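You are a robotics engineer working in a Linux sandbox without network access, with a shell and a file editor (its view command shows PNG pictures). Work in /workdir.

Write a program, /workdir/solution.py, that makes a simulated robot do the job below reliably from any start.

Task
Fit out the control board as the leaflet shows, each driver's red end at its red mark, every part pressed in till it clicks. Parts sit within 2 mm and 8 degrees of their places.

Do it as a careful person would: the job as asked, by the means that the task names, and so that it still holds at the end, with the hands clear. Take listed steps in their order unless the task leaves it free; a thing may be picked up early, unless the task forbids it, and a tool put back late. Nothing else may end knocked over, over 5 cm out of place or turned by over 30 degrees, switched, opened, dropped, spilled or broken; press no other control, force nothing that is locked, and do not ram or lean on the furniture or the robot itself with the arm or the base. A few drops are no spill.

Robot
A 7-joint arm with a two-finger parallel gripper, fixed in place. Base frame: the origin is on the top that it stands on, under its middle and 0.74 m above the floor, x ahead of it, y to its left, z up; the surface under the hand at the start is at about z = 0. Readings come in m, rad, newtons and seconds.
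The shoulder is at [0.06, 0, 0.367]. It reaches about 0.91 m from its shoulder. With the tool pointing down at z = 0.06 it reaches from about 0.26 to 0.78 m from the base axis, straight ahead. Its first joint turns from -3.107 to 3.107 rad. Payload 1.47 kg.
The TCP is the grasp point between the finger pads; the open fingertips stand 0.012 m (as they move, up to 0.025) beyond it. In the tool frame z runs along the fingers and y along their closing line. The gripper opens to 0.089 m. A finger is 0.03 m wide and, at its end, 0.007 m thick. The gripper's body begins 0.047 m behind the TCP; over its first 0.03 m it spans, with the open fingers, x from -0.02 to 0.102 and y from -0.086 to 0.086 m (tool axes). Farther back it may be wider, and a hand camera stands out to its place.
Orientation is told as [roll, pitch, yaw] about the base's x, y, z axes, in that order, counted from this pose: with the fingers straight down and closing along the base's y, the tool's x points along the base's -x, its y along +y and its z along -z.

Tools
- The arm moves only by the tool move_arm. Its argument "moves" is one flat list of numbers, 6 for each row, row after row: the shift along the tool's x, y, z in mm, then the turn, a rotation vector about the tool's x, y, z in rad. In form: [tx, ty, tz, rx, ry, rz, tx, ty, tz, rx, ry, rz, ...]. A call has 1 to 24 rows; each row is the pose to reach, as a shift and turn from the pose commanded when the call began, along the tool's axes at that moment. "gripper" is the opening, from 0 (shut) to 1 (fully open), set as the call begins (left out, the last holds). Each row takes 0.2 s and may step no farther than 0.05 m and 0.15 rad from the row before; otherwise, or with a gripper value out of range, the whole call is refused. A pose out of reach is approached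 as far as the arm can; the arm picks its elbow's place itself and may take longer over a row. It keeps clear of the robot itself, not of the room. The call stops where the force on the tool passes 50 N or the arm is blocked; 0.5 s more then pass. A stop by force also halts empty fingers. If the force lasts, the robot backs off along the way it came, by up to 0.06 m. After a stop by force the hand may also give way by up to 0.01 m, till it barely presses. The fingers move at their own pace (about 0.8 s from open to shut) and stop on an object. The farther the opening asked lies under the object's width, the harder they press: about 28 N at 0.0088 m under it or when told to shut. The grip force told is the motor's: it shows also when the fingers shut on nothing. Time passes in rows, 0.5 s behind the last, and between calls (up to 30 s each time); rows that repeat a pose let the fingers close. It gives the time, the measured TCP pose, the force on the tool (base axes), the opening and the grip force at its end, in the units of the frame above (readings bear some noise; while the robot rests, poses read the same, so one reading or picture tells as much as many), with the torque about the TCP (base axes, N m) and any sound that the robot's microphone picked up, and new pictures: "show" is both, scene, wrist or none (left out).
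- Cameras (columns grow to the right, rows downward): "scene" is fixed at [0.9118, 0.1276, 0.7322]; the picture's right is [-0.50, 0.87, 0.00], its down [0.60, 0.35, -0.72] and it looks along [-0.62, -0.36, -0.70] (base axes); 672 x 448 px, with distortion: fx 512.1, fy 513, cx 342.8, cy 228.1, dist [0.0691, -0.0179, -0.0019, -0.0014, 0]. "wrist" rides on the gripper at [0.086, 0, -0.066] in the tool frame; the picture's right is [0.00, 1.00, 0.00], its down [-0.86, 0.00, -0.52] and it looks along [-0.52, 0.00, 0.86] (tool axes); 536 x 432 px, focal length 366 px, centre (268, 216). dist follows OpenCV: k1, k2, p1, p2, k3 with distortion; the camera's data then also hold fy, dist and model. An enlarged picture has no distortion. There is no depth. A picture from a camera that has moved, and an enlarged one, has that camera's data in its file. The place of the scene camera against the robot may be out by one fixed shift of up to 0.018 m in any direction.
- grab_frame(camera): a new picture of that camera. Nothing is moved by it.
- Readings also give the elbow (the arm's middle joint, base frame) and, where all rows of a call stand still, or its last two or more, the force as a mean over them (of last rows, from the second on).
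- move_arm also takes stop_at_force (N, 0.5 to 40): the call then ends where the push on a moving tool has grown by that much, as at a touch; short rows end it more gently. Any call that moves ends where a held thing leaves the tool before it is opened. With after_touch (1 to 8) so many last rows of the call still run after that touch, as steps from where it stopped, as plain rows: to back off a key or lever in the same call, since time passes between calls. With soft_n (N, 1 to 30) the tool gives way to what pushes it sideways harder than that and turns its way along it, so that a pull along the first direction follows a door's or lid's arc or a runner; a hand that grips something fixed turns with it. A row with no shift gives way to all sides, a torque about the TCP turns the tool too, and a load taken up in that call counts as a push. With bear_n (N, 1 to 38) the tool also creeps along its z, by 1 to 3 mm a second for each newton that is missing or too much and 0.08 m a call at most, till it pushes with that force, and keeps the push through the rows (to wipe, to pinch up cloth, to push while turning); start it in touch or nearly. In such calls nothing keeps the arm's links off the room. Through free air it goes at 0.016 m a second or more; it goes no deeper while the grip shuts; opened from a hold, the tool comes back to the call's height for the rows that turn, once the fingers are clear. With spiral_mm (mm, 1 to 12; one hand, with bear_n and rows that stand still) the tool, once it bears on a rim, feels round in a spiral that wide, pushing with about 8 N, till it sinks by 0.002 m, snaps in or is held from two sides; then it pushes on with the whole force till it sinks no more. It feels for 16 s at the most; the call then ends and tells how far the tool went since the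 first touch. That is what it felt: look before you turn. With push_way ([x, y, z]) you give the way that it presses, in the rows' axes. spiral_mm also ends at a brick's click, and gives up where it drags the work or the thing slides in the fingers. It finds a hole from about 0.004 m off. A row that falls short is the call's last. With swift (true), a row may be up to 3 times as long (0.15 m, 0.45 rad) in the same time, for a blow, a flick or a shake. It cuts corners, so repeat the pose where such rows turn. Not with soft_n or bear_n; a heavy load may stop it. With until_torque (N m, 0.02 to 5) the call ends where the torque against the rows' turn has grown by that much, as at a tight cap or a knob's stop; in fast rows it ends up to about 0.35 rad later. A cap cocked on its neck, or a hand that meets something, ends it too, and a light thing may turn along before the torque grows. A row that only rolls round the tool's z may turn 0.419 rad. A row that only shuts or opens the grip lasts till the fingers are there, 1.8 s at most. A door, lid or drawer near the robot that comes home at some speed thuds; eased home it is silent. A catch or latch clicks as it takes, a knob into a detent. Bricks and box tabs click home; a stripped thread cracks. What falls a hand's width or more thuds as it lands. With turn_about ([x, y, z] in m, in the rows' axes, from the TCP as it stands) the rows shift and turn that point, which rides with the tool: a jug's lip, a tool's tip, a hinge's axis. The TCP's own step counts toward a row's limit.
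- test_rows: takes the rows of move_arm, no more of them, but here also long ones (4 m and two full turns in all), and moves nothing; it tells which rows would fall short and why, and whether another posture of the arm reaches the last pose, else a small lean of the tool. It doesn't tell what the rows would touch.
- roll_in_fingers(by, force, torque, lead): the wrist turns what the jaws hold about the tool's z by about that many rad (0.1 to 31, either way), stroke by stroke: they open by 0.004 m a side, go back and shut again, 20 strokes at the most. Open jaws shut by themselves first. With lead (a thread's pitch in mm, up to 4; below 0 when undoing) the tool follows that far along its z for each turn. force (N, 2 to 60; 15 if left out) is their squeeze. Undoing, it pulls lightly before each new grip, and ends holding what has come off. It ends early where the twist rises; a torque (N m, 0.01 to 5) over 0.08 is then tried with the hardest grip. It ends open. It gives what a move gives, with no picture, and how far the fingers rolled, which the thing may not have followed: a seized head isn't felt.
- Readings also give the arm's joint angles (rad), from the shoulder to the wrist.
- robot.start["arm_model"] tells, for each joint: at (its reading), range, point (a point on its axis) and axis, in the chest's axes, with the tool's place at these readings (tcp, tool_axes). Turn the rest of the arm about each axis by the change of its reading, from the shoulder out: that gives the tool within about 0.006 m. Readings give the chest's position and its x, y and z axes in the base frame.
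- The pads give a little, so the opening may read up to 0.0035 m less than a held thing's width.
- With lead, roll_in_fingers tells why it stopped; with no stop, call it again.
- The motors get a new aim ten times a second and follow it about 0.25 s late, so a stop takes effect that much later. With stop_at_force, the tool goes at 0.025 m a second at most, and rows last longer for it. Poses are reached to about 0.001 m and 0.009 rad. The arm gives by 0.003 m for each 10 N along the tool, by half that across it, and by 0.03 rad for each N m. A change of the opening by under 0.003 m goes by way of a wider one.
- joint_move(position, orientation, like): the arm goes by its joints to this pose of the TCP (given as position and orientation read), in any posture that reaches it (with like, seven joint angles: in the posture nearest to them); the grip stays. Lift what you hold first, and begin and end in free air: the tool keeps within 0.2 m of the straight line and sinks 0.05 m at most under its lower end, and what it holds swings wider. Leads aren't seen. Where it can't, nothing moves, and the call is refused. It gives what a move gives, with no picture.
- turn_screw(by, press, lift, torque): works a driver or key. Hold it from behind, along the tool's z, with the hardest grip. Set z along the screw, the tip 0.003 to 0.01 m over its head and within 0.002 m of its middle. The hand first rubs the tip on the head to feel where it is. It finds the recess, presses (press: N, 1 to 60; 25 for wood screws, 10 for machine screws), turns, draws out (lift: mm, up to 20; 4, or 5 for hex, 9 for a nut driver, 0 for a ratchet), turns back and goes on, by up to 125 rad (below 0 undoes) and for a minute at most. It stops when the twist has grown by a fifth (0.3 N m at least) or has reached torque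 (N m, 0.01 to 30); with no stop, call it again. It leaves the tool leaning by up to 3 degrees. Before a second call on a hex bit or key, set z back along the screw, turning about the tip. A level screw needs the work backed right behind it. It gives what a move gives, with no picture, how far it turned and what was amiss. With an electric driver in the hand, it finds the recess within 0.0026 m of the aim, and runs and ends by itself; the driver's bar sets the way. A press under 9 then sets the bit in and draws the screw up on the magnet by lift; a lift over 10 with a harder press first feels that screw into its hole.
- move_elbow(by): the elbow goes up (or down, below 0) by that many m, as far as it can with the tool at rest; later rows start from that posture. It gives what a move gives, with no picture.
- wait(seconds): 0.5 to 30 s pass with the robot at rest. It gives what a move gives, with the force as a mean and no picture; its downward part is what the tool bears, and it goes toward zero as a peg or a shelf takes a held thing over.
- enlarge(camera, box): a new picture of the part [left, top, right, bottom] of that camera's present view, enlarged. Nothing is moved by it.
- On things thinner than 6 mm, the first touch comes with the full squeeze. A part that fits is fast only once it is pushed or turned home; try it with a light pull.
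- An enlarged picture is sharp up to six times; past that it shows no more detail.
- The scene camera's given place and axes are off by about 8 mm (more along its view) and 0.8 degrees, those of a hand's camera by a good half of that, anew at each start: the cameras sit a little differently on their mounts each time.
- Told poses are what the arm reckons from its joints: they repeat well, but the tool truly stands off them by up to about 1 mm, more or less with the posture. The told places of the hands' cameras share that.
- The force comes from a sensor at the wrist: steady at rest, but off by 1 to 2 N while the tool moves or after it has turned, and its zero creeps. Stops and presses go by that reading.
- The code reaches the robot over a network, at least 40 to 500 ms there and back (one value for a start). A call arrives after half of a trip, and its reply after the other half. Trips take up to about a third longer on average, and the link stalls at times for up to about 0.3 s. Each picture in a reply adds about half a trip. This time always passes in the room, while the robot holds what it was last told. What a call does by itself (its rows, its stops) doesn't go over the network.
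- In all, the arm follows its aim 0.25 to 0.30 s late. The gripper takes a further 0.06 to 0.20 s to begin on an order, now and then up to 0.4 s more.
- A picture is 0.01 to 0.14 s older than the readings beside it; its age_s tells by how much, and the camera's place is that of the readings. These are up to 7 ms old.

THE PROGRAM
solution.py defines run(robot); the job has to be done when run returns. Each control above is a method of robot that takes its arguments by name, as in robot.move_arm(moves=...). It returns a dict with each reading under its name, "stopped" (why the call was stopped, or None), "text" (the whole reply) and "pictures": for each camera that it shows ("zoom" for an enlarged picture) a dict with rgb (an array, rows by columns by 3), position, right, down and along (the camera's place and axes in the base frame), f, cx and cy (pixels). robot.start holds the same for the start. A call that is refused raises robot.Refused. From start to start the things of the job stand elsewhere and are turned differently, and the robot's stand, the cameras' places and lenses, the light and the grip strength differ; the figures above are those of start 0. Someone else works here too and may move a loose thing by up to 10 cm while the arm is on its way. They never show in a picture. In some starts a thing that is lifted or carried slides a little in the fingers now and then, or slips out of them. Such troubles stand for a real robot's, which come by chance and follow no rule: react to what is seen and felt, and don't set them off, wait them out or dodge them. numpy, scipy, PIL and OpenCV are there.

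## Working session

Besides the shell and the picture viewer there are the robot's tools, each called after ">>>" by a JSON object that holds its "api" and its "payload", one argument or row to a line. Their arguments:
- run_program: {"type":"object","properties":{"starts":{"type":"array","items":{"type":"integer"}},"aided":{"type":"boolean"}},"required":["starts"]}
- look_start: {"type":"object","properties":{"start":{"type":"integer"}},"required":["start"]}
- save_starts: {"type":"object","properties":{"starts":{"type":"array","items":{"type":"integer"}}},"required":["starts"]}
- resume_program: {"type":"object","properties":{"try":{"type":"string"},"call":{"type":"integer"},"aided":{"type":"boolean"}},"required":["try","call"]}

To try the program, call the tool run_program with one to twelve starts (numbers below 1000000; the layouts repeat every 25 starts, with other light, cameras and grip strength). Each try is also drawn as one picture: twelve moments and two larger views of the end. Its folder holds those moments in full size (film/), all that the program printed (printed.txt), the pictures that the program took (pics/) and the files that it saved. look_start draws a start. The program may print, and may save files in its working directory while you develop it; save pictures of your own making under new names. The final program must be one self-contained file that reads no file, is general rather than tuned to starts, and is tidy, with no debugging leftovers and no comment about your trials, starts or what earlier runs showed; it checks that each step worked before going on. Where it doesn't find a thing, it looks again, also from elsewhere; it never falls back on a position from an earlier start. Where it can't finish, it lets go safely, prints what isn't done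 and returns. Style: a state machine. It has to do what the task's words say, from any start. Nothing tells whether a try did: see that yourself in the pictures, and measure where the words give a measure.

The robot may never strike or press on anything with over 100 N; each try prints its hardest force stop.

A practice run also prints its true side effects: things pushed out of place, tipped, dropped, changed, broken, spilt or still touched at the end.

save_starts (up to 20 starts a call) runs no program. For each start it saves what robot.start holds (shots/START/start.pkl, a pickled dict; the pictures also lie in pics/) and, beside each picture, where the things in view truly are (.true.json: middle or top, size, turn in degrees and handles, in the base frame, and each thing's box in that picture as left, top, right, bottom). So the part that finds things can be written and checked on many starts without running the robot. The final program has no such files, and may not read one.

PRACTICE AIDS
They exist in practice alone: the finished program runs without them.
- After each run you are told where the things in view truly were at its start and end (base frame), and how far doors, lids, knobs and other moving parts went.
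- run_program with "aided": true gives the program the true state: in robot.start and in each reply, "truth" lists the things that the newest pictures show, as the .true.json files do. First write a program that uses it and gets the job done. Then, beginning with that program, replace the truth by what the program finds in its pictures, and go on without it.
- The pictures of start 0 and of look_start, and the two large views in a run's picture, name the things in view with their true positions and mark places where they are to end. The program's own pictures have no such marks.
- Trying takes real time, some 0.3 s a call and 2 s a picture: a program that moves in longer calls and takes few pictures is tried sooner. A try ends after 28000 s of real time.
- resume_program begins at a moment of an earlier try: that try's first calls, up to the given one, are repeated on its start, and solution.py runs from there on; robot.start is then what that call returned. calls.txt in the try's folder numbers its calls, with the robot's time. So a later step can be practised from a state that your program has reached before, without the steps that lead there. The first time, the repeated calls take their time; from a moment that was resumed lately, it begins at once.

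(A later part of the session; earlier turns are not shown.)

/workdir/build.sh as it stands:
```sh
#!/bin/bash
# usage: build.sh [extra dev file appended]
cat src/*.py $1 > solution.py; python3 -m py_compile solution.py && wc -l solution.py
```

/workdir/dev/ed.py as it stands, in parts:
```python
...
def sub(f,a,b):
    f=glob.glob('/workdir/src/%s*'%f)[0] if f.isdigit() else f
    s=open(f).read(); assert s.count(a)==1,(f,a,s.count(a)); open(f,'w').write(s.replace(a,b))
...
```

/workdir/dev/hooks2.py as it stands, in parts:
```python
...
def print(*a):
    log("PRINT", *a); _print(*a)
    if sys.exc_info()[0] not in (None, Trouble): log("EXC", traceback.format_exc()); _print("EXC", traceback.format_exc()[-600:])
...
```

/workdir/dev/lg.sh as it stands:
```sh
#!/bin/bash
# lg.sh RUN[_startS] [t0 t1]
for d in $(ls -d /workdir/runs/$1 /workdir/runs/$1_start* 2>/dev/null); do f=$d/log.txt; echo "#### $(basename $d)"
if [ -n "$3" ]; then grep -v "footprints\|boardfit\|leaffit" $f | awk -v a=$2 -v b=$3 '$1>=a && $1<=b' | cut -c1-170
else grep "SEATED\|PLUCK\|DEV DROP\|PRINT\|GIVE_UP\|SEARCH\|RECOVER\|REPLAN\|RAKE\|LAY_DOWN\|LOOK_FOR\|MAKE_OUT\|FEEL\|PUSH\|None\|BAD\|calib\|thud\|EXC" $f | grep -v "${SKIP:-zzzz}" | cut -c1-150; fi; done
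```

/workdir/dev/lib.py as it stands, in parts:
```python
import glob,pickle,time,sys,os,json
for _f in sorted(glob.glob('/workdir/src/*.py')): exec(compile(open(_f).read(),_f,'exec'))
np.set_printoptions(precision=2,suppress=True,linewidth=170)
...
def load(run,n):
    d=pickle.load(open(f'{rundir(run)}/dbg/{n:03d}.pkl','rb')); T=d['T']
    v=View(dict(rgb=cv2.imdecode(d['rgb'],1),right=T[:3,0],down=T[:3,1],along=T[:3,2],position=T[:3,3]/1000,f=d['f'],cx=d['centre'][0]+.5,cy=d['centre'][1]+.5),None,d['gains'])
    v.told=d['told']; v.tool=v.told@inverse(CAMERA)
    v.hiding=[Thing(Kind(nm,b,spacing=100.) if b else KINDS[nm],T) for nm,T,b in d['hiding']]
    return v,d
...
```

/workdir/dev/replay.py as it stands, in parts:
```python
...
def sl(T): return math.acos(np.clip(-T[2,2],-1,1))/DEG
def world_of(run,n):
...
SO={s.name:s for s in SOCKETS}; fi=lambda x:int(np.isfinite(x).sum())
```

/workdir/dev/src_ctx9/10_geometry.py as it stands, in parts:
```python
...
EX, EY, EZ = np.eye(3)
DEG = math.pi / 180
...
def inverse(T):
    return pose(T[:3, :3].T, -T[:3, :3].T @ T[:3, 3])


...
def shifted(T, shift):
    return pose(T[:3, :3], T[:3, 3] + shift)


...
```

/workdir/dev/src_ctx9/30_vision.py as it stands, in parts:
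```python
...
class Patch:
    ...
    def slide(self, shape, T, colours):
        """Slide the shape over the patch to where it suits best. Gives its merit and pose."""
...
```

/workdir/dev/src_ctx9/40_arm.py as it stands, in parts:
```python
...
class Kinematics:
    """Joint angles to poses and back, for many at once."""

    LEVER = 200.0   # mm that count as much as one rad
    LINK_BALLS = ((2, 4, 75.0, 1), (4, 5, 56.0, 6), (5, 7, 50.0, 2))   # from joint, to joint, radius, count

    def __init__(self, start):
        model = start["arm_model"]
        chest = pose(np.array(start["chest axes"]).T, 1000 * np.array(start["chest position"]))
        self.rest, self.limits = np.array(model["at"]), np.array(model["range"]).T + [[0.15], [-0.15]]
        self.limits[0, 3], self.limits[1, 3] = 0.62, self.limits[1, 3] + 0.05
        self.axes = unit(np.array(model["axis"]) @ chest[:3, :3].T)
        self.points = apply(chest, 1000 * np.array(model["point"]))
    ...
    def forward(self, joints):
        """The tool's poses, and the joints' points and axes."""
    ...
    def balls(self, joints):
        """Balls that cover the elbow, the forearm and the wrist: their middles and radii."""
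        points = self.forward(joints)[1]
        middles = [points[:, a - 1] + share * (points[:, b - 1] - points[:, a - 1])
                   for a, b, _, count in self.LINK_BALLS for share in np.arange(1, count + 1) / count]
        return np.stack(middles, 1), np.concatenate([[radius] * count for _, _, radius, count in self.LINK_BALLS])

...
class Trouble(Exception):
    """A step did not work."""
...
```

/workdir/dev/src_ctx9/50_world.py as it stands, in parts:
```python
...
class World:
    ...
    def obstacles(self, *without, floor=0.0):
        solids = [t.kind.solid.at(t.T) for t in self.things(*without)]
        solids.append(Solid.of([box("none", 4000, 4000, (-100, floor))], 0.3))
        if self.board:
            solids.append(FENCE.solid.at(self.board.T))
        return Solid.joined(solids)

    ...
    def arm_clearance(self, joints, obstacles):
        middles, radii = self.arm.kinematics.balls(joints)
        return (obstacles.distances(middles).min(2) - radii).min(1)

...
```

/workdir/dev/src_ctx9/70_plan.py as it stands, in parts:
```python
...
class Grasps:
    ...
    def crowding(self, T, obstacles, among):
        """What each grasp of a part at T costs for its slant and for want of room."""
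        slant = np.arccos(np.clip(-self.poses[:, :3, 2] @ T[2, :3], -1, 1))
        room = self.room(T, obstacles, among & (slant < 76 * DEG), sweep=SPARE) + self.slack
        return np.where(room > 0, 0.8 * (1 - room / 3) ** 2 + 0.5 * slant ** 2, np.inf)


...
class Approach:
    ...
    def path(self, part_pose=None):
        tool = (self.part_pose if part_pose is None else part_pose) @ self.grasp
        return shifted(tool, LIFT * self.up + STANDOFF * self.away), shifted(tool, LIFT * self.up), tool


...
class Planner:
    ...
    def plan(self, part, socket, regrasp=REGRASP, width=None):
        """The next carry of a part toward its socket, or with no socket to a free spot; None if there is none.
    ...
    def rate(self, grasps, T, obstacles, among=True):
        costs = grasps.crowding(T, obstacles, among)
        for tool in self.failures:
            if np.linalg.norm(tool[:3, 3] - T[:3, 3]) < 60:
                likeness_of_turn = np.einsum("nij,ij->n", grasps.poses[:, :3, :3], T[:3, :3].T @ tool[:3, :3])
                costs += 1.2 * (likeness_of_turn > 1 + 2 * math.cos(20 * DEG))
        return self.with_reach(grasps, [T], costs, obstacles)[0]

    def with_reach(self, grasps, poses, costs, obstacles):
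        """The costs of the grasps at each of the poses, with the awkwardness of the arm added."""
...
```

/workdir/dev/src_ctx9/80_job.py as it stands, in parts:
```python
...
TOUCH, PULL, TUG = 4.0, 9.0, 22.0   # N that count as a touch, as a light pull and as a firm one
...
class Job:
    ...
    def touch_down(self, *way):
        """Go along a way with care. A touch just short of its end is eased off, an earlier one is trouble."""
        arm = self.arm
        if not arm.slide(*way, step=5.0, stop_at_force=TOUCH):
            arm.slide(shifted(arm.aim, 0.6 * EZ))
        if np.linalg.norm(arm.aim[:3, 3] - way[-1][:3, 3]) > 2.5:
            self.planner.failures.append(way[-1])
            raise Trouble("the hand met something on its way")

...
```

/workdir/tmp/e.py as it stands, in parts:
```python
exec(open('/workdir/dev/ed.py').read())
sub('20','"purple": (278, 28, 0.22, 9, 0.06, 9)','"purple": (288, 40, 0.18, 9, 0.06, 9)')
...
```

>>> {"api": "resume_program", "payload": {
  "try": "027_start40",
  "call": 359
}}

```text
start 40: the program ran to its end; ended at 699 s after 3 calls; force stops 0; side effects: none; picture: runs/028_start40/film.png
truly, at the start (base frame, m): axis driver middle [0.36, 0.157, 0.012], turned -63.0 degrees; extruder driver middle [0.319, -0.104, 0.012], turned 59.0 degrees; axis driver middle [0.361, -0.03, 0.012], turned 60.0 degrees; extruder driver middle [0.248, 0.128, 0.012], turned 174.0 degrees; axis driver middle [0.378, 0.021, 0.012], turned 148.0 degrees; firmware stick middle [0.491, 0.026, 0.027], turned -50.0 degrees; narrow terminal plug middle [0.312, -0.248, 0.01], turned 57.0 degrees; wide terminal plug middle [0.568, -0.1, 0.008], turned -179.0 degrees; narrow terminal plug middle [0.48, -0.269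, 0.008], turned -154.0 degrees; blade fuse middle [0.408, -0.245, 0.002], turned 80.0 degrees; bed relay middle [0.565, -0.143, 0.015], turned -129.0 degrees; blade fuse middle [0.726, -0.464, 0.002], turned 1.0 degrees; hand wheel middle [0.219, 0.297, 0.016], turned -5.0 degrees; module rack middle [0.458, 0.066, 0.008], turned -50.0 degrees; control board leaflet middle [0.678, 0.059, 0.133], turned -42.0 degrees; thumb nut middle [0.156, 0.346, 0.007], turned -45.0 degrees
truly, at the end (base frame, m): axis driver middle [0.472, -0.122, 0.025], turned -45.0 degrees; extruder driver middle [0.492, -0.143, 0.025], turned -45.0 degrees; axis driver middle [0.431, -0.081, 0.025], turned -45.0 degrees; extruder driver middle [0.513, -0.163, 0.025], turned -45.0 degrees; axis driver middle [0.451, -0.102, 0.025], turned -45.0 degrees; firmware stick middle [0.491, 0.026, 0.027], turned -50.0 degrees; narrow terminal plug middle [0.312, -0.248, 0.01], turned 57.0 degrees; wide terminal plug middle [0.568, -0.1, 0.008], turned -179.0 degrees; narrow terminal plug middle [0.48, -0.269, 0.008], turned -154.0 degrees; blade fuse middle [0.432, -0.129, 0.024], turned -45.0 degrees; bed relay middle [0.565, -0.143, 0.015], turned -129.0 degrees; blade fuse middle [0.678, -0.481, 0.002], turned 2.0 degrees; module rack middle [0.458, 0.066, 0.008], turned -50.0 degrees; module rack middle [0.251, 0.003, 0.008], turned -45.0 degrees; hand wheel middle [0.219, 0.297, 0.016], turned -5.0 degrees; output pulley middle [0.131, 0.152, 0.007], turned -45.0 degrees
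[[ 3.100e-01 -9.000e-02  9.400e-01  3.735e+02]
 [-3.000e-02 -1.000e+00 -9.000e-02  1.183e+02]
 [ 9.500e-01  0.000e+00 -3.200e-01  8.410e+01]
 [ 0.000e+00  0.000e+00  0.000e+00  1.000e+00]] [ 1.136  0.59  -0.122  2.822 -2.103  1.314 -2.866]
{'stopped': None, 'text': "would fall short: row 5, 6, 7, 8, 9, 10 (row 5: the arm would meet the robot's body; short by 0.004 m and 0.0 rad; no clear posture reaches the last pose from here; it does with the tool turned by [-0.035, 0.192, -0.175] rad about the base axes)", 'would fall short': "row 5, 6, 7, 8, 9, 10 (row 5: the arm would meet the robot's body; short by 0.004 m and 0.0 rad; no clear posture reaches the last pose from here; it does with the tool turned by [-0.035, 0.192, -0.175] rad about the base axes)"}
{'stopped': None, 'text': 'every row is in reach', 'every row is in reach': ''}
False time_s: 698.9
position: [0.3739, 0.1185, 0.0633]
orientation: [0.007, 1.25, 3.054]
ft_force: [0.1, -0.4, 0.0]
wrist_torque: [0.03, 0.01, 0.04]
gripper_width: 0.0259
gripper_force: 0.0
joint angles: [1.154, 0.7, -0.122, 2.766, -2.094, 1.325, -2.81]
elbow: [0.1579, 0.2062, 0.558]
out of reach, approached as far as the arm can: row 5 (row 5: the arm would meet the robot's body; short by 0.004 m and 0.0 rad)
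joints allow a turn about the tool's z of: [1.745, -0.349]
chest position: [0.0001, 0.0001, 0.367]
chest axes: [[1.0, 0.0, 0.0], [0.0, 1.0, 0.0], [0.0, 0.0, 1.0]]
```

```bash
cd /workdir; ls runs/028_start40 runs/028_start40/film; grep -n "STAND\|FENCE" src/20_models.py; sed -n '/^def hand/,/^$/p' src/20_models.py
```

```text
runs/028_start40:
calls.txt
film
film.png
pics
printed.txt
solution.py

runs/028_start40/film:
00_0s.png
01_26s.png
02_53s.png
03_93s.png
04_141s.png
05_182s.png
06_232s.png
07_287s.png
08_365s.png
09_479s.png
10_593s.png
11_699s.png
210:STAND = Kind("stand", [box("black", 274, (-130, 210), (67, 101)), box("grey", 220, 110, (0, 67)),
215:# In the board's frame: the part of the bench that belongs to this job. The arm stays inside FENCE.
217:FENCE = Kind("fence", [box("none", 3000, (390, 500), (0, 1500)), box("none", (610, 700), 3000, (0, 1500)),
def hand(opening, sweep=0):
    """The gripper with its camera, in the tool's frame, and the room that it takes to open by sweep more."""
    inner, tip = opening / 2, fingertip(opening)
    fingers, berths = [], []
    for side in (-1, 1):
        for x, outer, z, berth in ((30, 6, (-38, 0), 0.0), (17, 15, (-45, -6), 0.0), (26, 24, (-72, -38), 1.0),
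                                   (14, 52, (-95, -53), 1.5)):
            fingers.append(box("black", x, sorted((side * inner, side * (inner + outer + sweep / 2))), np.add(z, tip)))
            berths.append(berth)
    body = [box("white", 50, 102, (-80, -46)), box("white", 76, 104, (-200, -80)), box("black", (-57, -30), 35, (-115, -75)),
            box("black", (70, 92), 28, (-84, -52)), box("black", (90, 103), 28, (-84, -59)),
            box("black", (30, 80), 14, (-128, -70))]
    return Kind("hand", fingers, fingers + body, berth=np.r_[berths, [2.5] * len(body)], spacing=100.0)
```

View /workdir/runs/028_start40/film.png

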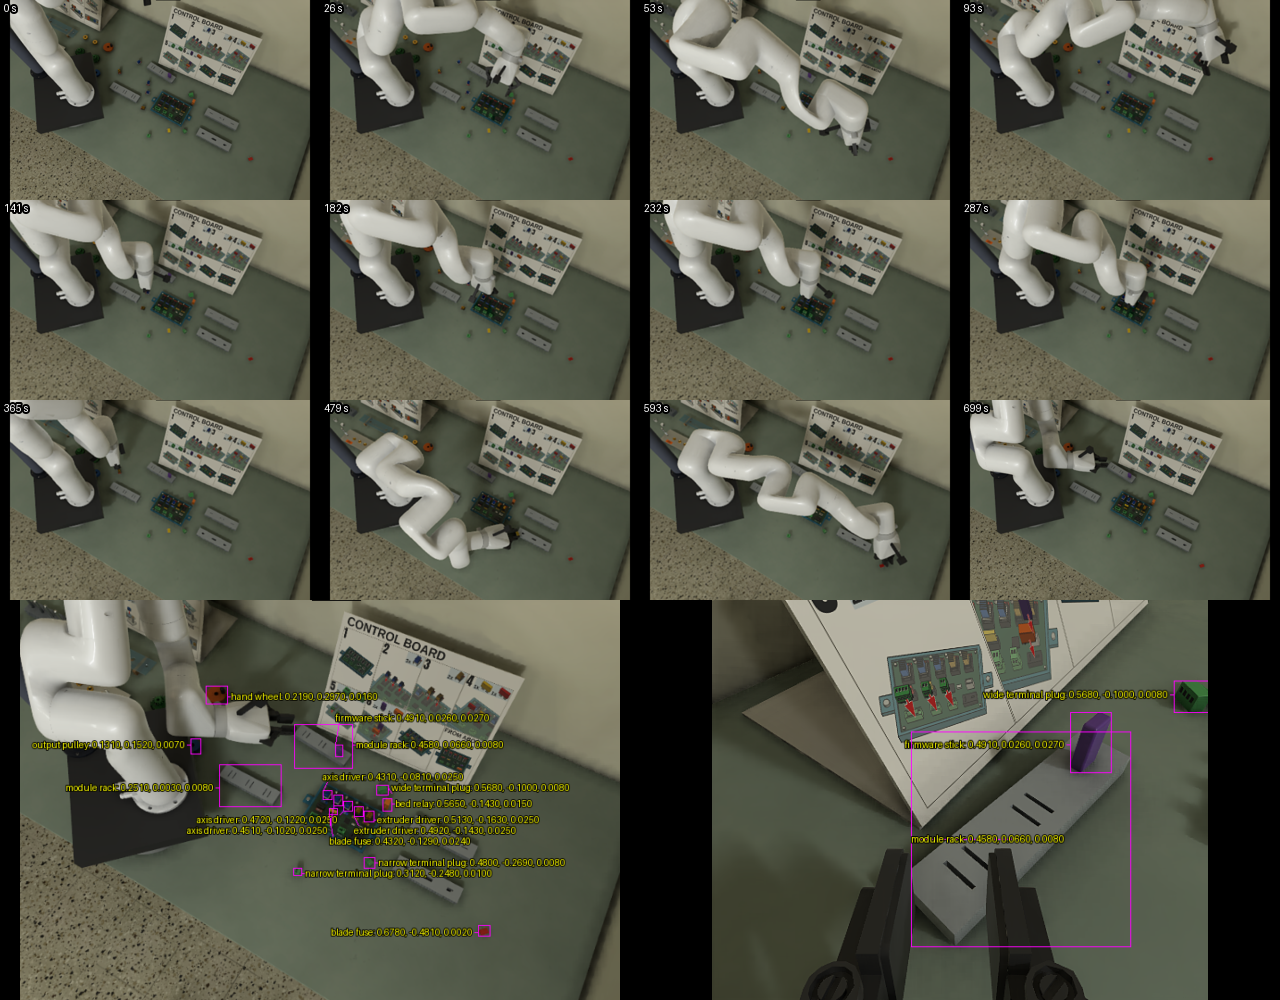

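```bash
cd /workdir; export OMP_NUM_THREADS=1 OPENBLAS_NUM_THREADS=1; sed -n 208,220p src/20_models.py; python3 - <<'EOF'
exec(open('/workdir/dev/ed.py').read())
sub('40','''        points = self.forward(joints)[1]
        middles =''','''        poses, points, _ = self.forward(joints)
        points = np.concatenate([points, points[:, 6:] - 55 * poses[:, None, :3, 2]], 1)
        middles =''')
sub('40','''    LINK_BALLS = ((2, 4, 75.0, 1), (4, 5, 56.0, 6), (5, 7, 50.0, 2))   # from joint, to joint, radius, count''',
'''    # From joint, to joint, radius, count. The eighth stands for the back of the last joint's housing.
    LINK_BALLS = ((2, 4, 75.0, 1), (4, 5, 56.0, 6), (5, 7, 50.0, 2), (7, 8, 50.0, 1))''')
sub('70','''        costs = grasps.crowding(T, obstacles, among)
        for tool in self.failures:
            if np.linalg.norm(tool[:3, 3] - T[:3, 3]) < 60:
                likeness_of_turn = np.einsum("nij,ij->n", grasps.poses[:, :3, :3], T[:3, :3].T @ tool[:3, :3])
                costs += 1.2 * (likeness_of_turn > 1 + 2 * math.cos(20 * DEG))
        return self.with_reach(grasps, [T], costs, obstacles)[0]
''','''        """What each grasp of a part at T costs; the more, the oftener one like it has failed there."""
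        failed = sum(np.einsum("nij,ij->n", grasps.poses[:, :3, :3], T[:3, :3].T @ tool[:3, :3]) > 1 + 2 * math.cos(20 * DEG)
                     for tool in self.failures if np.linalg.norm(tool[:3, 3] - T[:3, 3]) < 60)
        return self.with_reach(grasps, [T], grasps.crowding(T, obstacles, among) + 1.2 * failed ** 2, obstacles)[0]
''')
sub('80','raise Trouble("the hand met something on its way")','raise Trouble("the hand met something on its way" if touched else "the arm fell short")')
sub('80','''        if not arm.slide(*way, step=5.0, stop_at_force=TOUCH):
            arm.slide(shifted(arm.aim, 0.6 * EZ))
''','''        arm.slide(*way, step=5.0, stop_at_force=TOUCH)
        if touched := arm.stopped:
            arm.slide(shifted(arm.aim, 0.6 * EZ))
''')
EOF
cat > tmp/g.py <<'EOF'
exec(open('/workdir/dev/replay.py').read())
w=world_of('027_start40',135)
P=Planner(w); part=[p for p in w.loose if p.kind.name=='red fuse'][0]
far,near,tool=pickle.load(open('tmp/way.pkl','rb'))
for dz in (0,15,30,50):
    j,a=w.arm.kinematics.inverse(shifted(tool,dz*EZ)[None]); print(dz,w.arm_clearance(j,w.obstacles()))
c=P.plan(part,SO['10 A'],4); print(sl(c.taking.path()[2]),c.final)
EOF
python3 tmp/g.py; cat dev/plantest.py
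```

```text
# In the base frame: the robot's own plate, foot, column and pole.
STAND = Kind("stand", [box("black", 274, (-130, 210), (67, 101)), box("grey", 220, 110, (0, 67)),
                       box("grey", 184, 184, (0, 67)), box("grey", 110, 220, (0, 67)),
                       box("white", span(60, 104), 104, (101, 330)), box("white", (-50, 10), 70, (101, 170)),
                       box("black", span(-80, 60), span(150, 60), (0, 1200))], berth=3.0, spacing=50.0)

# In the board's frame: the part of the bench that belongs to this job. The arm stays inside FENCE.
WORK_AREA = np.array([[-430, -300], [520, 300]])
FENCE = Kind("fence", [box("none", 3000, (390, 500), (0, 1500)), box("none", (610, 700), 3000, (0, 1500)),
                       box("none", (-1500, -545), (180, 400), (0, 285)), box("none", (-1500, -520), 3000, (0, 70))],
             spacing=1e3)

0 [-10.16]
15 [-8.21]
30 [-1.78]
50 [11.39]
56.566314661012136 True
exec(open('dev/lib.py').read())
import re
class R: pass
def layout(s):
    st=pickle.load(open(f'shots/{s}/start.pkl','rb')); r=R(); r.start=st
    arm=Arm(r); w=World(arm); w.unknown=0; th={}
    for f in glob.glob(f'shots/{s}/pics/*.true.json'):
        for t in json.load(open(f))['things']:
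            if 'centre' in t: th[(t['name'],tuple(t['centre']))]=t
    sc=View(st['pictures']['scene'],gains=TABLE_COLOUR.mean()*255/np.median(st['pictures']['scene']['rgb'])); sc.hiding=[w.stand]
    B=find_footprints(BOARD,[sc],(60,0),700,np.arange(0,180,5)*DEG,4.0)[0][1]; nf=0
    for t in th.values():
        c=1000*np.array(t['centre']); y=t['yaw']*DEG; n=t['name']
        if 'leaflet' in n:
            w.leaflet=Thing(LEAFLET,flat_pose(*c[:2],y)@pose(None,(0,-96.5,0))@LEAFLET_LEAN)
            if (c-B[:3,3])@B[:3,1]<0: B=B@flat_pose(0,0,math.pi)
        elif n=='module rack': w.racks.append(Thing(RACK,flat_pose(*c[:2],y)))
        else:
            K={'axis driver':AXIS_DRIVER,'extruder driver':EXTRUDER_DRIVER,'bed relay':RELAY,'firmware stick':STICK,'narrow terminal plug':NARROW_PLUG,'wide terminal plug':WIDE_PLUG,'blade fuse':(RED_FUSE,YELLOW_FUSE)[nf%2]}.get(n)
            if K is None: continue
            nf+=n=='blade fuse'
            rest=min(K.rests,key=lambda r:abs(math.acos(np.clip(r[0][2,2],-1,1))/DEG-t['tilt'])+0.1*abs((r[0][2,:3]*K.shape.middle).sum()+r[0][2,3]-c[2]))[0]
            T=flat_pose(0,0,y-heading(rest[:3,0]))@rest; m=apply(T,K.shape.middle); dz=c[2]-m[2]
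            w.loose.append(Thing(K,shifted(T,[c[0]-m[0],c[1]-m[1],dz if dz>2.5 else 0])))
    w.board=Thing(BOARD,B); return w
def sl(T): return math.acos(np.clip(-T[2,2],-1,1))/DEG
if __name__=='__main__':
  t=time.time(); print([(k.name,len(grasps_of(k).cost)) for k in PART_KINDS],'%.1f'%(time.time()-t))
  for s in map(int,sys.argv[1:]):
    w=layout(s); P=Planner(w); out=[]; t=time.time()
    for so in SOCKETS:
        ps=[p for p in w.loose if p.kind is so.kind]
        if not ps: w.seated[so]=Thing(so.kind,w.seats(so)[0]); continue
        p=min(ps,key=lambda p:np.linalg.norm(p.middle-w.board.middle)); txt=''
        for n in range(6):
            r=P.plan(p,so)
            if r is None:
                t1=time.time(); k=P.rake(p)
                if k:
                    (a,b,c),j=k; d=c[:3,3]-b[:3,3]; r0=np.linalg.norm(p.middle[:2]-[60,0]); p.T=shifted(p.T,d-8*unit(d))
                    txt+=' RAKE(r%.0f>%.0f len %.0f slant %.0f %.1fs)'%(r0,np.linalg.norm(p.middle[:2]-[60,0]),np.linalg.norm(d),sl(b),time.time()-t1); continue
            if r is None:
                g=grasps_of(p.kind); ob=w.obstacles(p); S=w.seats(so)[0]; fi=lambda x:int(np.isfinite(x).sum())
                txt+=' NONE(r=%.0f tilt %.0f room %d reach %d seatroom %d reach %d)'%(np.linalg.norm(p.middle[:2]-[60,0]),180-sl(p.T),fi(g.crowding(p.T,ob,True)),fi(P.rate(g,p.T,ob)),fi(g.crowding(S,ob,True)),fi(P.seat(g,S,ob).costs)); break
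            wd,a,b,fin=r.width,r.taking,r.leaving,r.final; txt+=' w%.0f %.0f>%.0f%s'%(wd,sl(a.path()[2]),sl(b.path()[2]),'' if fin else '@z%.0f'%b.part_pose[2,3]); p.T=b.part_pose
            if fin: break
        w.loose.remove(p); p.T=w.seats(so)[0]; w.seated[so]=p; out+=[so.name+':'+txt]*(not re.fullmatch(r' w\d+ [08]>[08]| w19 5>5@z17 w19 65>23',txt))
    print(s,'%.0fs'%(time.time()-t),'B r%.0f'%np.linalg.norm(w.board.middle[:2]-[60,0]),' | '.join(out),flush=True)
```

```bash
cd /workdir; export OMP_NUM_THREADS=1 OPENBLAS_NUM_THREADS=1; (python3 dev/plantest.py $(seq 0 12) > tmp/o1.txt 2>&1 &); python3 dev/plantest.py $(seq 13 24) > tmp/o2.txt 2>&1; sleep 15; cat tmp/o1.txt tmp/o2.txt | grep -o "^[0-9]* [0-9]*s\|[A-Z0-9 ]*: [^|]*\(NONE\|RAKE\)[^|]*" | cut -c1-170 | paste -sd' ' | fold -w 4000
```

```text
0 19s 399 X: NONE(r=443 tilt 99 room 18 reach 18 seatroom 1224 reach 1127)  1 11s 2 9s 3 12s 4 12s 5 18s 6 17s 302 20 A: RAKE(r150>276 len 138 slant 42 0.3s) w19 4>4@z17 w19 64>23  7 13s 377 Z: RAKE(r735>617 len 128 slant 35 0.4s) w14 0>0  8 11s 9 14s  10 A: RAKE(r487>584 len 118 slant 35 0.3s) w19 4>4@z17 w19 72>15  10 13s 11 13s 13 17s 14 10s 15 17s 395 20 A: RAKE(r812>735 len 138 slant 41 1.3s) w19 11>11@z17 w19 64>23  16 12s 17 10s 18 10s 19 14s 20 11s 21 16s 459 20 A: RAKE(r733>649 len 98 slant 25 1.4s) w19 4>4@z17 w19 64>23  22 13s 23 13s 24 12s
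```

```bash
cd /workdir; export OMP_NUM_THREADS=1 OPENBLAS_NUM_THREADS=1; sed 's#/workdir/src/#/workdir/dev/src_ctx9/#' dev/lib.py > tmp/lib_old.py; sed 's#dev/lib.py#tmp/lib_old.py#' dev/plantest.py > tmp/pt_old.py; python3 tmp/pt_old.py 0 | cut -c1-600; grep "^0 " tmp/o1.txt | cut -c1-600; dev/lg.sh 026_start25 | head -30
```

```text
[('axis driver', 10448), ('extruder driver', 10448), ('red fuse', 8912), ('yellow fuse', 8912), ('narrow plug', 9408), ('wide plug', 9408), ('relay', 9408), ('stick', 8824)] 3.6
0 22s B r399 X: NONE(r=443 tilt 99 room 18 reach 18 seatroom 1224 reach 1127) | 20 A: w19 4>4@z17 w19 64>23 | 10 A: w19 4>4@z17 w19 72>15 | RELAY: w29 30>30@z6 w13 0>0
0 19s B r399 X: NONE(r=443 tilt 99 room 18 reach 18 seatroom 1224 reach 1127) | 20 A: w19 4>4@z17 w19 64>23 | 10 A: w19 4>4@z17 w19 72>15 | RELAY: w29 30>30@z6 w13 0>0
#### 026_start25
   22 calib True (329.7 -270.2 -0.5) yaw 179.9 tilt 0.1 [-4.46 -2.81 -4.46 -1.92  2.7  -0.05]
  211 == REPLAN X t188
  215 == REPLAN X t188
  220 == REPLAN X t188
  227 == REPLAN X t188
  288 SEATED X pokes 0 carries 3 [-0.04 0.07 0.00 | -0.1 0.1 0.3] True
  319 SEATED Y pokes 0 carries 1 [-0.16 0.05 0.48 | -0.1 0.1 0.2] True
  359 SEATED Z pokes 0 carries 1 [-0.20 -0.05 0.50 | -0.0 0.1 -0.0] True
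  393 SEATED E0 pokes 0 carries 1 [0.05 0.06 0.18 | 0.1 0.0 -0.5] True
  428 SEATED E1 pokes 0 carries 1 [0.11 0.09 0.35 | -0.1 0.1 0.4] True
  475 == REPLAN 20 A t554
  507 SEATED 20 A pokes 0 carries 2 [-0.65 0.13 -0.17 | -0.6 0.3 -0.0] True
  551 == REPLAN 10 A t662
  584 SEATED 10 A pokes 0 carries 2 [-0.34 0.05 -0.10 | -0.4 0.6 -0.1] True
  598 == REPLAN HOT END t727
  625 SEATED HOT END pokes 0 carries 1 [-0.02 -0.22 0.21 | -0.2 0.0 0.4] True
  645 == REPLAN FAN t798
  669 SEATED FAN pokes 0 carries 1 [0.06 0.11 -0.06 | -0.1 -0.2 -0.3] True
  685 == REPLAN 24 V IN t857
  717 SEATED 24 V IN pokes 0 carries 1 [-0.07 -0.21 0.16 | 0.1 -0.0 -0.1] True
  738 == REPLAN RELAY t926
  791 SEATED RELAY pokes 0 carries 2 [0.23 -0.00 -0.02 | 0.1 0.1 -0.2] True
  830 SEATED USB pokes 0 carries 1 [-0.70 -0.18 1.78 | -0.0 0.5 -0.1] True
  831 PRINT All parts are fitted.
```

```bash
cd /workdir; ./build.sh "dev/hooks.py dev/hooks2.py"; python3 -c "import ast;ast.parse(open('solution.py').read())" && echo ok
```

```text
2476 solution.py
ok
```

>>> {"api": "run_program", "payload": {
  "starts": [41,44,46,49,52,54,58,62]
}}

```text
start 41: the program ran to its end; ended at 1292 s after 696 calls; force stops 0; side effects: none; picture: runs/029_start41/film.png
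truly, at the start (base frame, m): axis driver middle [0.451, 0.163, 0.02], turned -136.0 degrees; extruder driver middle [0.385, 0.173, 0.01], turned -133.0 degrees; axis driver middle [0.369, 0.024, 0.007], turned -47.0 degrees; extruder driver middle [0.6, -0.057, 0.012], turned -161.0 degrees; axis driver middle [0.426, -0.021, 0.012], turned 23.0 degrees; firmware stick middle [0.455, 0.045, 0.027], turned -131.0 degrees; narrow terminal plug middle [0.016, -0.435, 0.01], turned 111.0 degrees; wide terminal plug middle [0.141, -0.14, 0.01], turned -41.0 degrees; narrow terminal plug middle [0.336, -0.142, 0.01], turned 72.0 degrees; bed relay middle [0.043, -0.362, 0.012], turned -122.0 degrees; blade fuse middle [0.41, -0.188, 0.002], turned 42.0 degrees; module rack middle [0.166, -0.315, 0.008], turned -135.0 degrees; module rack middle [0.081, -0.244, 0.008], turned -135.0 degrees; control board leaflet middle [0.454, -0.332, 0.133], turned -137.0 degrees
truly, at the end (base frame, m): axis driver middle [0.302, -0.118, 0.025], turned -135.0 degrees; extruder driver middle [0.261, -0.159, 0.025], turned -135.0 degrees; axis driver middle [0.322, -0.097, 0.025], turned -135.0 degrees; extruder driver middle [0.281, -0.138, 0.025], turned -135.0 degrees; axis driver middle [0.343, -0.077, 0.025], turned -135.0 degrees; firmware stick middle [0.235, -0.133, 0.036], turned -135.0 degrees; narrow terminal plug middle [0.245, -0.085, 0.024], turned -135.0 degrees; wide terminal plug middle [0.296, -0.034, 0.024], turned -135.0 degrees; narrow terminal plug middle [0.268, -0.062, 0.024], turned -134.0 degrees; blade fuse middle [0.296, -0.078, 0.024], turned -135.0 degrees; bed relay middle [0.219, -0.113, 0.025], turned -136.0 degrees; blade fuse middle [0.32, -0.053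, 0.024], turned -135.0 degrees; control board leaflet middle [0.455, -0.334, 0.133], turned -137.0 degrees; module rack middle [0.166, -0.315, 0.008], turned -135.0 degrees; module rack middle [0.081, -0.244, 0.008], turned -135.0 degrees
Trouble: the part has slipped out of the fingers.
Trouble: the part has slipped out of the fingers.
All parts are fitted.

start 44: the program ran to its end; ended at 822 s after 543 calls; force stops 0; side effects: none; picture: runs/029_start44/film.png
truly, at the start (base frame, m): axis driver middle [0.127, 0.622, 0.012], turned 13.0 degrees; extruder driver middle [0.1, 0.39, 0.012], turned 24.0 degrees; axis driver middle [0.359, 0.367, 0.012], turned -30.0 degrees; extruder driver middle [0.174, 0.635, 0.012], turned 58.0 degrees; axis driver middle [0.336, 0.473, 0.012], turned -78.0 degrees; firmware stick middle [0.413, 0.495, 0.027], turned -83.0 degrees; narrow terminal plug middle [0.171, 0.224, 0.01], turned -9.0 degrees; wide terminal plug middle [0.433, 0.245, 0.01], turned -129.0 degrees; blade fuse middle [0.397, 0.204, 0.002], turned -90.0 degrees; bed relay middle [0.46, 0.016, 0.012], turned 45.0 degrees; blade fuse middle [0.289, 0.115, 0.002], turned -115.0 degrees; control board leaflet middle [0.57, 0.297, 0.133], turned -92.0 degrees; module rack middle [0.34, 0.095, 0.008], turned -90.0 degrees; module rack middle [0.23, 0.085, 0.008], turned -90.0 degrees
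truly, at the end (base frame, m): axis driver middle [0.297, 0.33, 0.025], turned -90.0 degrees; extruder driver middle [0.297, 0.301, 0.025], turned -90.0 degrees; axis driver middle [0.297, 0.388, 0.025], turned -90.0 degrees; extruder driver middle [0.297, 0.272, 0.025], turned -90.0 degrees; axis driver middle [0.297, 0.359, 0.025], turned -90.0 degrees; firmware stick middle [0.26, 0.272, 0.036], turned 91.0 degrees; narrow terminal plug middle [0.234, 0.346, 0.024], turned -90.0 degrees; wide terminal plug middle [0.234, 0.385, 0.024], turned -90.0 degrees; narrow terminal plug middle [0.234, 0.313, 0.024], turned -90.0 degrees; blade fuse middle [0.264, 0.355, 0.024], turned 90.0 degrees; bed relay middle [0.235, 0.275, 0.025], turned -91.0 degrees; blade fuse middle [0.264, 0.388, 0.024], turned -90.0 degrees; module rack middle [0.23, 0.085, 0.008], turned -90.0 degrees; module rack middle [0.34, 0.095, 0.008], turned -90.0 degrees; control board leaflet middle [0.57, 0.297, 0.133], turned -92.0 degrees
All parts are fitted.

start 46: the program ran to its end; ended at 1660 s after 905 calls; force stops 0; side effects: cb plug0 on the floor; picture: runs/029_start46/film.png
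truly, at the start (base frame, m): axis driver middle [0.26, -0.085, 0.012], turned -143.0 degrees; extruder driver middle [0.342, 0.206, 0.012], turned 139.0 degrees; axis driver middle [0.363, 0.083, 0.02], turned -55.0 degrees; firmware stick middle [0.393, 0.04, 0.027], turned -55.0 degrees; narrow terminal plug middle [0.641, -0.347, 0.01], turned -134.0 degrees; wide terminal plug middle [0.37, -0.254, 0.01], turned -146.0 degrees; narrow terminal plug middle [0.616, -0.523, 0.007], turned -60.0 degrees; blade fuse middle [0.593, -0.148, 0.002], turned 103.0 degrees; bed relay middle [0.564, -0.106, 0.012], turned 10.0 degrees; blade fuse middle [0.753, -0.24, 0.002], turned 158.0 degrees; module rack middle [0.54, -0.453, 0.008], turned -66.0 degrees; module rack middle [0.704, -0.293, 0.008], turned -45.0 degrees; module rack middle [0.286, -0.032, 0.008], turned -45.0 degrees
truly, at the end (base frame, m): axis driver middle [0.486, -0.137, 0.025], turned -45.0 degrees; extruder driver middle [0.528, -0.178, 0.025], turned -45.0 degrees; axis driver middle [0.466, -0.117, 0.025], turned -45.0 degrees; extruder driver middle [0.385, 0.244, 0.007], turned -180.0 degrees; axis driver middle [0.507, -0.158, 0.025], turned -45.0 degrees; firmware stick middle [0.522, -0.225, 0.036], turned -46.0 degrees; narrow terminal plug middle [0.451, -0.191, 0.024], turned -45.0 degrees; narrow terminal plug middle [0.474, -0.215, 0.024], turned -44.0 degrees; blade fuse middle [0.467, -0.164, 0.024], turned 135.0 degrees; bed relay middle [0.502, -0.24, 0.025], turned -45.0 degrees; blade fuse middle [0.443, -0.14, 0.024], turned -45.0 degrees; control board leaflet middle [0.633, 0.055, 0.133], turned -44.0 degrees; module rack middle [0.704, -0.293, 0.008], turned -45.0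 degrees; module rack middle [0.54, -0.453, 0.008], turned -66.0 degrees
Trouble: the arm did not get through (the held thing left the tool; the commanded pose is now the measured one).
Trouble: the fingers did not close on the part.
Trouble: the part has slipped out of the fingers.
Trouble: the arm did not get through (the held thing left the tool; the commanded pose is now the measured one).
Trouble: the part is no longer between the fingers.
Trouble: the arm did not get through (the held thing left the tool; the commanded pose is now the measured one).
Trouble: the arm did not get through (the held thing left the tool; the commanded pose is now the measured one).
Not done: E1, 24 V IN.

start 49: the program ran to its end; ended at 1286 s after 663 calls; force stops 0; side effects: none; picture: runs/029_start49/film.png
truly, at the start (base frame, m): axis driver middle [0.511, 0.412, 0.012], turned 132.0 degrees; extruder driver middle [0.653, 0.283, 0.012], turned 120.0 degrees; axis driver middle [0.393, 0.319, 0.012], turned 74.0 degrees; extruder driver middle [0.713, 0.303, 0.012], turned 164.0 degrees; axis driver middle [0.661, 0.196, 0.012], turned 75.0 degrees; firmware stick middle [0.69, 0.097, 0.027], turned -119.0 degrees; narrow terminal plug middle [0.21, 0.106, 0.01], turned 50.0 degrees; wide terminal plug middle [0.32, 0.065, 0.007], turned -83.0 degrees; narrow terminal plug middle [0.301, -0.032, 0.01], turned 176.0 degrees; blade fuse middle [0.465, -0.022, 0.002], turned -22.0 degrees; bed relay middle [0.561, 0.172, 0.012], turned -76.0 degrees; blade fuse middle [0.281, 0.159, 0.002], turned 135.0 degrees; control board leaflet middle [0.537, -0.162, 0.133], turned -129.0 degrees; module rack middle [0.308, -0.102, 0.008], turned -135.0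 degrees; module rack middle [0.223, -0.032, 0.008], turned -135.0 degrees; module rack middle [0.715, 0.143, 0.008], turned -119.0 degrees
truly, at the end (base frame, m): axis driver middle [0.443, 0.094, 0.025], turned -135.0 degrees; extruder driver middle [0.423, 0.074, 0.025], turned -135.0 degrees; axis driver middle [0.464, 0.115, 0.025], turned -135.0 degrees; extruder driver middle [0.402, 0.053, 0.025], turned -135.0 degrees; axis driver middle [0.484, 0.135, 0.025], turned -135.0 degrees; firmware stick middle [0.376, 0.08, 0.036], turned 45.0 degrees; narrow terminal plug middle [0.41, 0.15, 0.024], turned -135.0 degrees; wide terminal plug middle [0.437, 0.178, 0.024], turned -135.0 degrees; narrow terminal plug middle [0.386, 0.127, 0.024], turned -135.0 degrees; blade fuse middle [0.438, 0.135, 0.024], turned -135.0 degrees; bed relay middle [0.361, 0.099, 0.025], turned -135.0 degrees; blade fuse middle [0.461, 0.159, 0.024], turned 45.0 degrees; control board leaflet middle [0.537, -0.162, 0.133], turned -129.0 degrees; module rack middle [0.223, -0.032, 0.008], turned -135.0 degrees; module rack middle [0.308, -0.102, 0.008], turned -135.0 degrees
Trouble: the part has slipped out of the fingers.
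Trouble: the part has slipped out of the fingers.
All parts are fitted.

start 52: the program ran to its end; ended at 1188 s after 624 calls; force stops 0; side effects: none; picture: runs/029_start52/film.png
truly, at the start (base frame, m): axis driver middle [0.284, -0.049, 0.012], turned -29.0 degrees; extruder driver middle [0.215, -0.222, 0.012], turned 120.0 degrees; axis driver middle [0.276, -0.152, 0.012], turned 129.0 degrees; extruder driver middle [0.299, 0.118, 0.012], turned -145.0 degrees; axis driver middle [0.253, 0.045, 0.012], turned -65.0 degrees; firmware stick middle [0.414, -0.03, 0.027], turned -27.0 degrees; narrow terminal plug middle [0.754, -0.289, 0.01], turned 160.0 degrees; wide terminal plug middle [0.426, -0.438, 0.008], turned -107.0 degrees; narrow terminal plug middle [0.538, -0.095, 0.01], turned -95.0 degrees; blade fuse middle [0.498, -0.304, 0.002], turned -111.0 degrees; bed relay middle [0.348, -0.283, 0.012], turned 125.0 degrees; blade fuse middle [0.495, -0.265, 0.009], turned 50.0 degrees; control board leaflet middle [0.678, -0.011, 0.133], turned -46.0 degrees; module rack middle [0.368, -0.006, 0.008], turned -27.0 degrees; module rack middle [0.216, -0.032, 0.008], turned -45.0 degrees
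truly, at the end (base frame, m): axis driver middle [0.416, -0.137, 0.025], turned -45.0 degrees; extruder driver middle [0.457, -0.178, 0.025], turned -45.0 degrees; axis driver middle [0.395, -0.117, 0.025], turned -45.0 degrees; extruder driver middle [0.477, -0.199, 0.025], turned -45.0 degrees; axis driver middle [0.436, -0.158, 0.025], turned -45.0 degrees; firmware stick middle [0.451, -0.225, 0.036], turned -44.0 degrees; narrow terminal plug middle [0.403, -0.215, 0.024], turned -45.0 degrees; wide terminal plug middle [0.353, -0.164, 0.024], turned -45.0 degrees; narrow terminal plug middle [0.38, -0.191, 0.024], turned -45.0 degrees; blade fuse middle [0.396, -0.164, 0.024], turned -45.0 degrees; bed relay middle [0.431, -0.24, 0.025], turned -44.0 degrees; blade fuse middle [0.372, -0.14, 0.024], turned -45.0 degrees; module rack middle [0.445, -0.406, 0.008], turned -11.0 degrees; module rack middle [0.633, -0.294, 0.008], turned -45.0 degrees; control board leaflet middle [0.678, -0.011, 0.133], turned -46.0 degrees; module rack middle [0.368, -0.006, 0.008], turned -27.0 degrees
All parts are fitted.

start 54: the program ran to its end; ended at 826 s after 580 calls; force stops 0; side effects: none; picture: runs/029_start54/film.png
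truly, at the start (base frame, m): axis driver middle [0.419, 0.396, 0.012], turned -138.0 degrees; extruder driver middle [0.517, 0.32, 0.012], turned 6.0 degrees; axis driver middle [0.406, 0.259, 0.012], turned 106.0 degrees; extruder driver middle [0.74, 0.345, 0.012], turned -170.0 degrees; axis driver middle [0.459, 0.269, 0.012], turned -72.0 degrees; firmware stick middle [0.567, 0.156, 0.027], turned -147.0 degrees; narrow terminal plug middle [0.135, -0.182, 0.01], turned -142.0 degrees; wide terminal plug middle [0.314, 0.047, 0.008], turned 94.0 degrees; narrow terminal plug middle [0.497, 0.042, 0.01], turned -177.0 degrees; blade fuse middle [0.31, 0.112, 0.002], turned 177.0 degrees; bed relay middle [0.285, -0.255, 0.012], turned -100.0 degrees; blade fuse middle [0.38, -0.212, 0.002], turned -89.0 degrees; control board leaflet middle [0.647, -0.031, 0.133], turned -128.0 degrees; module rack middle [0.308, -0.102, 0.008], turned -135.0 degrees; module rack middle [0.223, -0.032, 0.008], turned -135.0 degrees
truly, at the end (base frame, m): axis driver middle [0.443, 0.094, 0.025], turned -135.0 degrees; extruder driver middle [0.423, 0.074, 0.025], turned -135.0 degrees; axis driver middle [0.464, 0.115, 0.025], turned -135.0 degrees; extruder driver middle [0.402, 0.053, 0.025], turned -135.0 degrees; axis driver middle [0.484, 0.135, 0.025], turned -135.0 degrees; firmware stick middle [0.376, 0.08, 0.036], turned -135.0 degrees; narrow terminal plug middle [0.386, 0.127, 0.024], turned -135.0 degrees; wide terminal plug middle [0.437, 0.178, 0.024], turned -135.0 degrees; narrow terminal plug middle [0.41, 0.15, 0.024], turned -135.0 degrees; blade fuse middle [0.437, 0.135, 0.024], turned 45.0 degrees; bed relay middle [0.361, 0.099, 0.025], turned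 -136.0 degrees; blade fuse middle [0.461, 0.159, 0.024], turned -135.0 degrees; control board leaflet middle [0.647, -0.031, 0.133], turned -128.0 degrees; module rack middle [0.223, -0.032, 0.008], turned -135.0 degrees; module rack middle [0.308, -0.102, 0.008], turned -135.0 degrees; module rack middle [0.61, 0.185, 0.008], turned -147.0 degrees
Trouble: the fingers did not close on the part.
Trouble: the part is no longer between the fingers.
All parts are fitted.

start 58: the program ran to its end; ended at 853 s after 557 calls; force stops 0; side effects: none; picture: runs/029_start58/film.png
truly, at the start (base frame, m): axis driver middle [0.401, 0.492, 0.012], turned -105.0 degrees; extruder driver middle [0.314, 0.452, 0.012], turned 104.0 degrees; axis driver middle [0.323, 0.416, 0.012], turned 63.0 degrees; extruder driver middle [0.357, 0.465, 0.012], turned 89.0 degrees; axis driver middle [0.415, 0.368, 0.02], turned -90.0 degrees; firmware stick middle [0.415, 0.316, 0.027], turned -90.0 degrees; narrow terminal plug middle [0.433, 0.083, 0.01], turned 104.0 degrees; wide terminal plug middle [0.204, -0.134, 0.01], turned 57.0 degrees; blade fuse middle [0.431, -0.03, 0.002], turned -38.0 degrees; bed relay middle [0.433, 0.201, 0.012], turned 103.0 degrees; blade fuse middle [0.419, 0.246, 0.002], turned -24.0 degrees; module rack middle [0.415, 0.368, 0.008], turned -90.0 degrees; control board leaflet middle [0.565, 0.259, 0.133], turned -91.0 degrees; module rack middle [0.34, -0.005, 0.008], turned -90.0 degrees; module rack middle [0.23, -0.015, 0.008], turned -90.0 degrees; module rack middle [0.23, 0.475, 0.008], turned -90.0 degrees
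truly, at the end (base frame, m): axis driver middle [0.297, 0.23, 0.025], turned -90.0 degrees; extruder driver middle [0.297, 0.201, 0.025], turned -90.0 degrees; axis driver middle [0.297, 0.288, 0.025], turned -90.0 degrees; extruder driver middle [0.297, 0.172, 0.025], turned -90.0 degrees; axis driver middle [0.297, 0.259, 0.025], turned -90.0 degrees; firmware stick middle [0.26, 0.172, 0.036], turned 90.0 degrees; narrow terminal plug middle [0.234, 0.213, 0.024], turned -90.0 degrees; wide terminal plug middle [0.234, 0.285, 0.024], turned -90.0 degrees; narrow terminal plug middle [0.233, 0.246, 0.024], turned -90.0 degrees; blade fuse middle [0.264, 0.255, 0.024], turned 90.0 degrees; bed relay middle [0.235, 0.175, 0.025], turned -90.0 degrees; blade fuse middle [0.264, 0.288, 0.024], turned -90.0 degrees; control board leaflet middle [0.565, 0.259, 0.133], turned -91.0 degrees; module rack middle [0.414, 0.368, 0.008], turned -90.0 degrees; module rack middle [0.34, -0.005, 0.008], turned -90.0 degrees; module rack middle [0.23, -0.015, 0.008], turned -90.0 degrees
All parts are fitted.

start 62: the program ran to its end; ended at 850 s after 542 calls; force stops 0; side effects: none; picture: runs/029_start62/film.png
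truly, at the start (base frame, m): axis driver middle [0.229, 0.068, 0.02], turned -58.0 degrees; extruder driver middle [0.257, 0.024, 0.02], turned 122.0 degrees; axis driver middle [0.223, -0.048, 0.012], turned 165.0 degrees; axis driver middle [0.385, 0.047, 0.012], turned -107.0 degrees; firmware stick middle [0.423, 0.086, 0.027], turned -41.0 degrees; narrow terminal plug middle [0.633, -0.081, 0.01], turned -85.0 degrees; wide terminal plug middle [0.804, -0.174, 0.01], turned 106.0 degrees; narrow terminal plug middle [0.532, 0.025, 0.01], turned 96.0 degrees; blade fuse middle [0.497, -0.138, 0.015], turned -123.0 degrees; bed relay middle [0.579, -0.003, 0.012], turned -10.0 degrees; blade fuse middle [0.464, -0.239, 0.002], turned 90.0 degrees; control board leaflet middle [0.682, 0.1, 0.133], turned -42.0 degrees; module rack middle [0.384, 0.12, 0.008], turned -41.0 degrees; module rack middle [0.257, 0.024, 0.008], turned -58.0 degrees
truly, at the end (base frame, m): axis driver middle [0.472, -0.052, 0.025], turned -45.0 degrees; extruder driver middle [0.492, -0.072, 0.025], turned -45.0 degrees; axis driver middle [0.451, -0.031, 0.025], turned -45.0 degrees; extruder driver middle [0.513, -0.093, 0.025], turned -45.0 degrees; axis driver middle [0.431, -0.011, 0.025], turned -45.0 degrees; firmware stick middle [0.487, -0.119, 0.036], turned -46.0 degrees; narrow terminal plug middle [0.439, -0.109, 0.024], turned -45.0 degrees; wide terminal plug middle [0.388, -0.058, 0.024], turned -45.0 degrees; narrow terminal plug middle [0.415, -0.085, 0.024], turned -45.0 degrees; blade fuse middle [0.432, -0.058, 0.024], turned 135.0 degrees; bed relay middle [0.467, -0.134, 0.025], turned -45.0 degrees; blade fuse middle [0.408, -0.034, 0.024], turned -45.0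 degrees; control board leaflet middle [0.682, 0.1, 0.133], turned -42.0 degrees; module rack middle [0.597, -0.272, 0.008], turned -45.0 degrees; module rack middle [0.668, -0.188, 0.008], turned -45.0 degrees
All parts are fitted.
```

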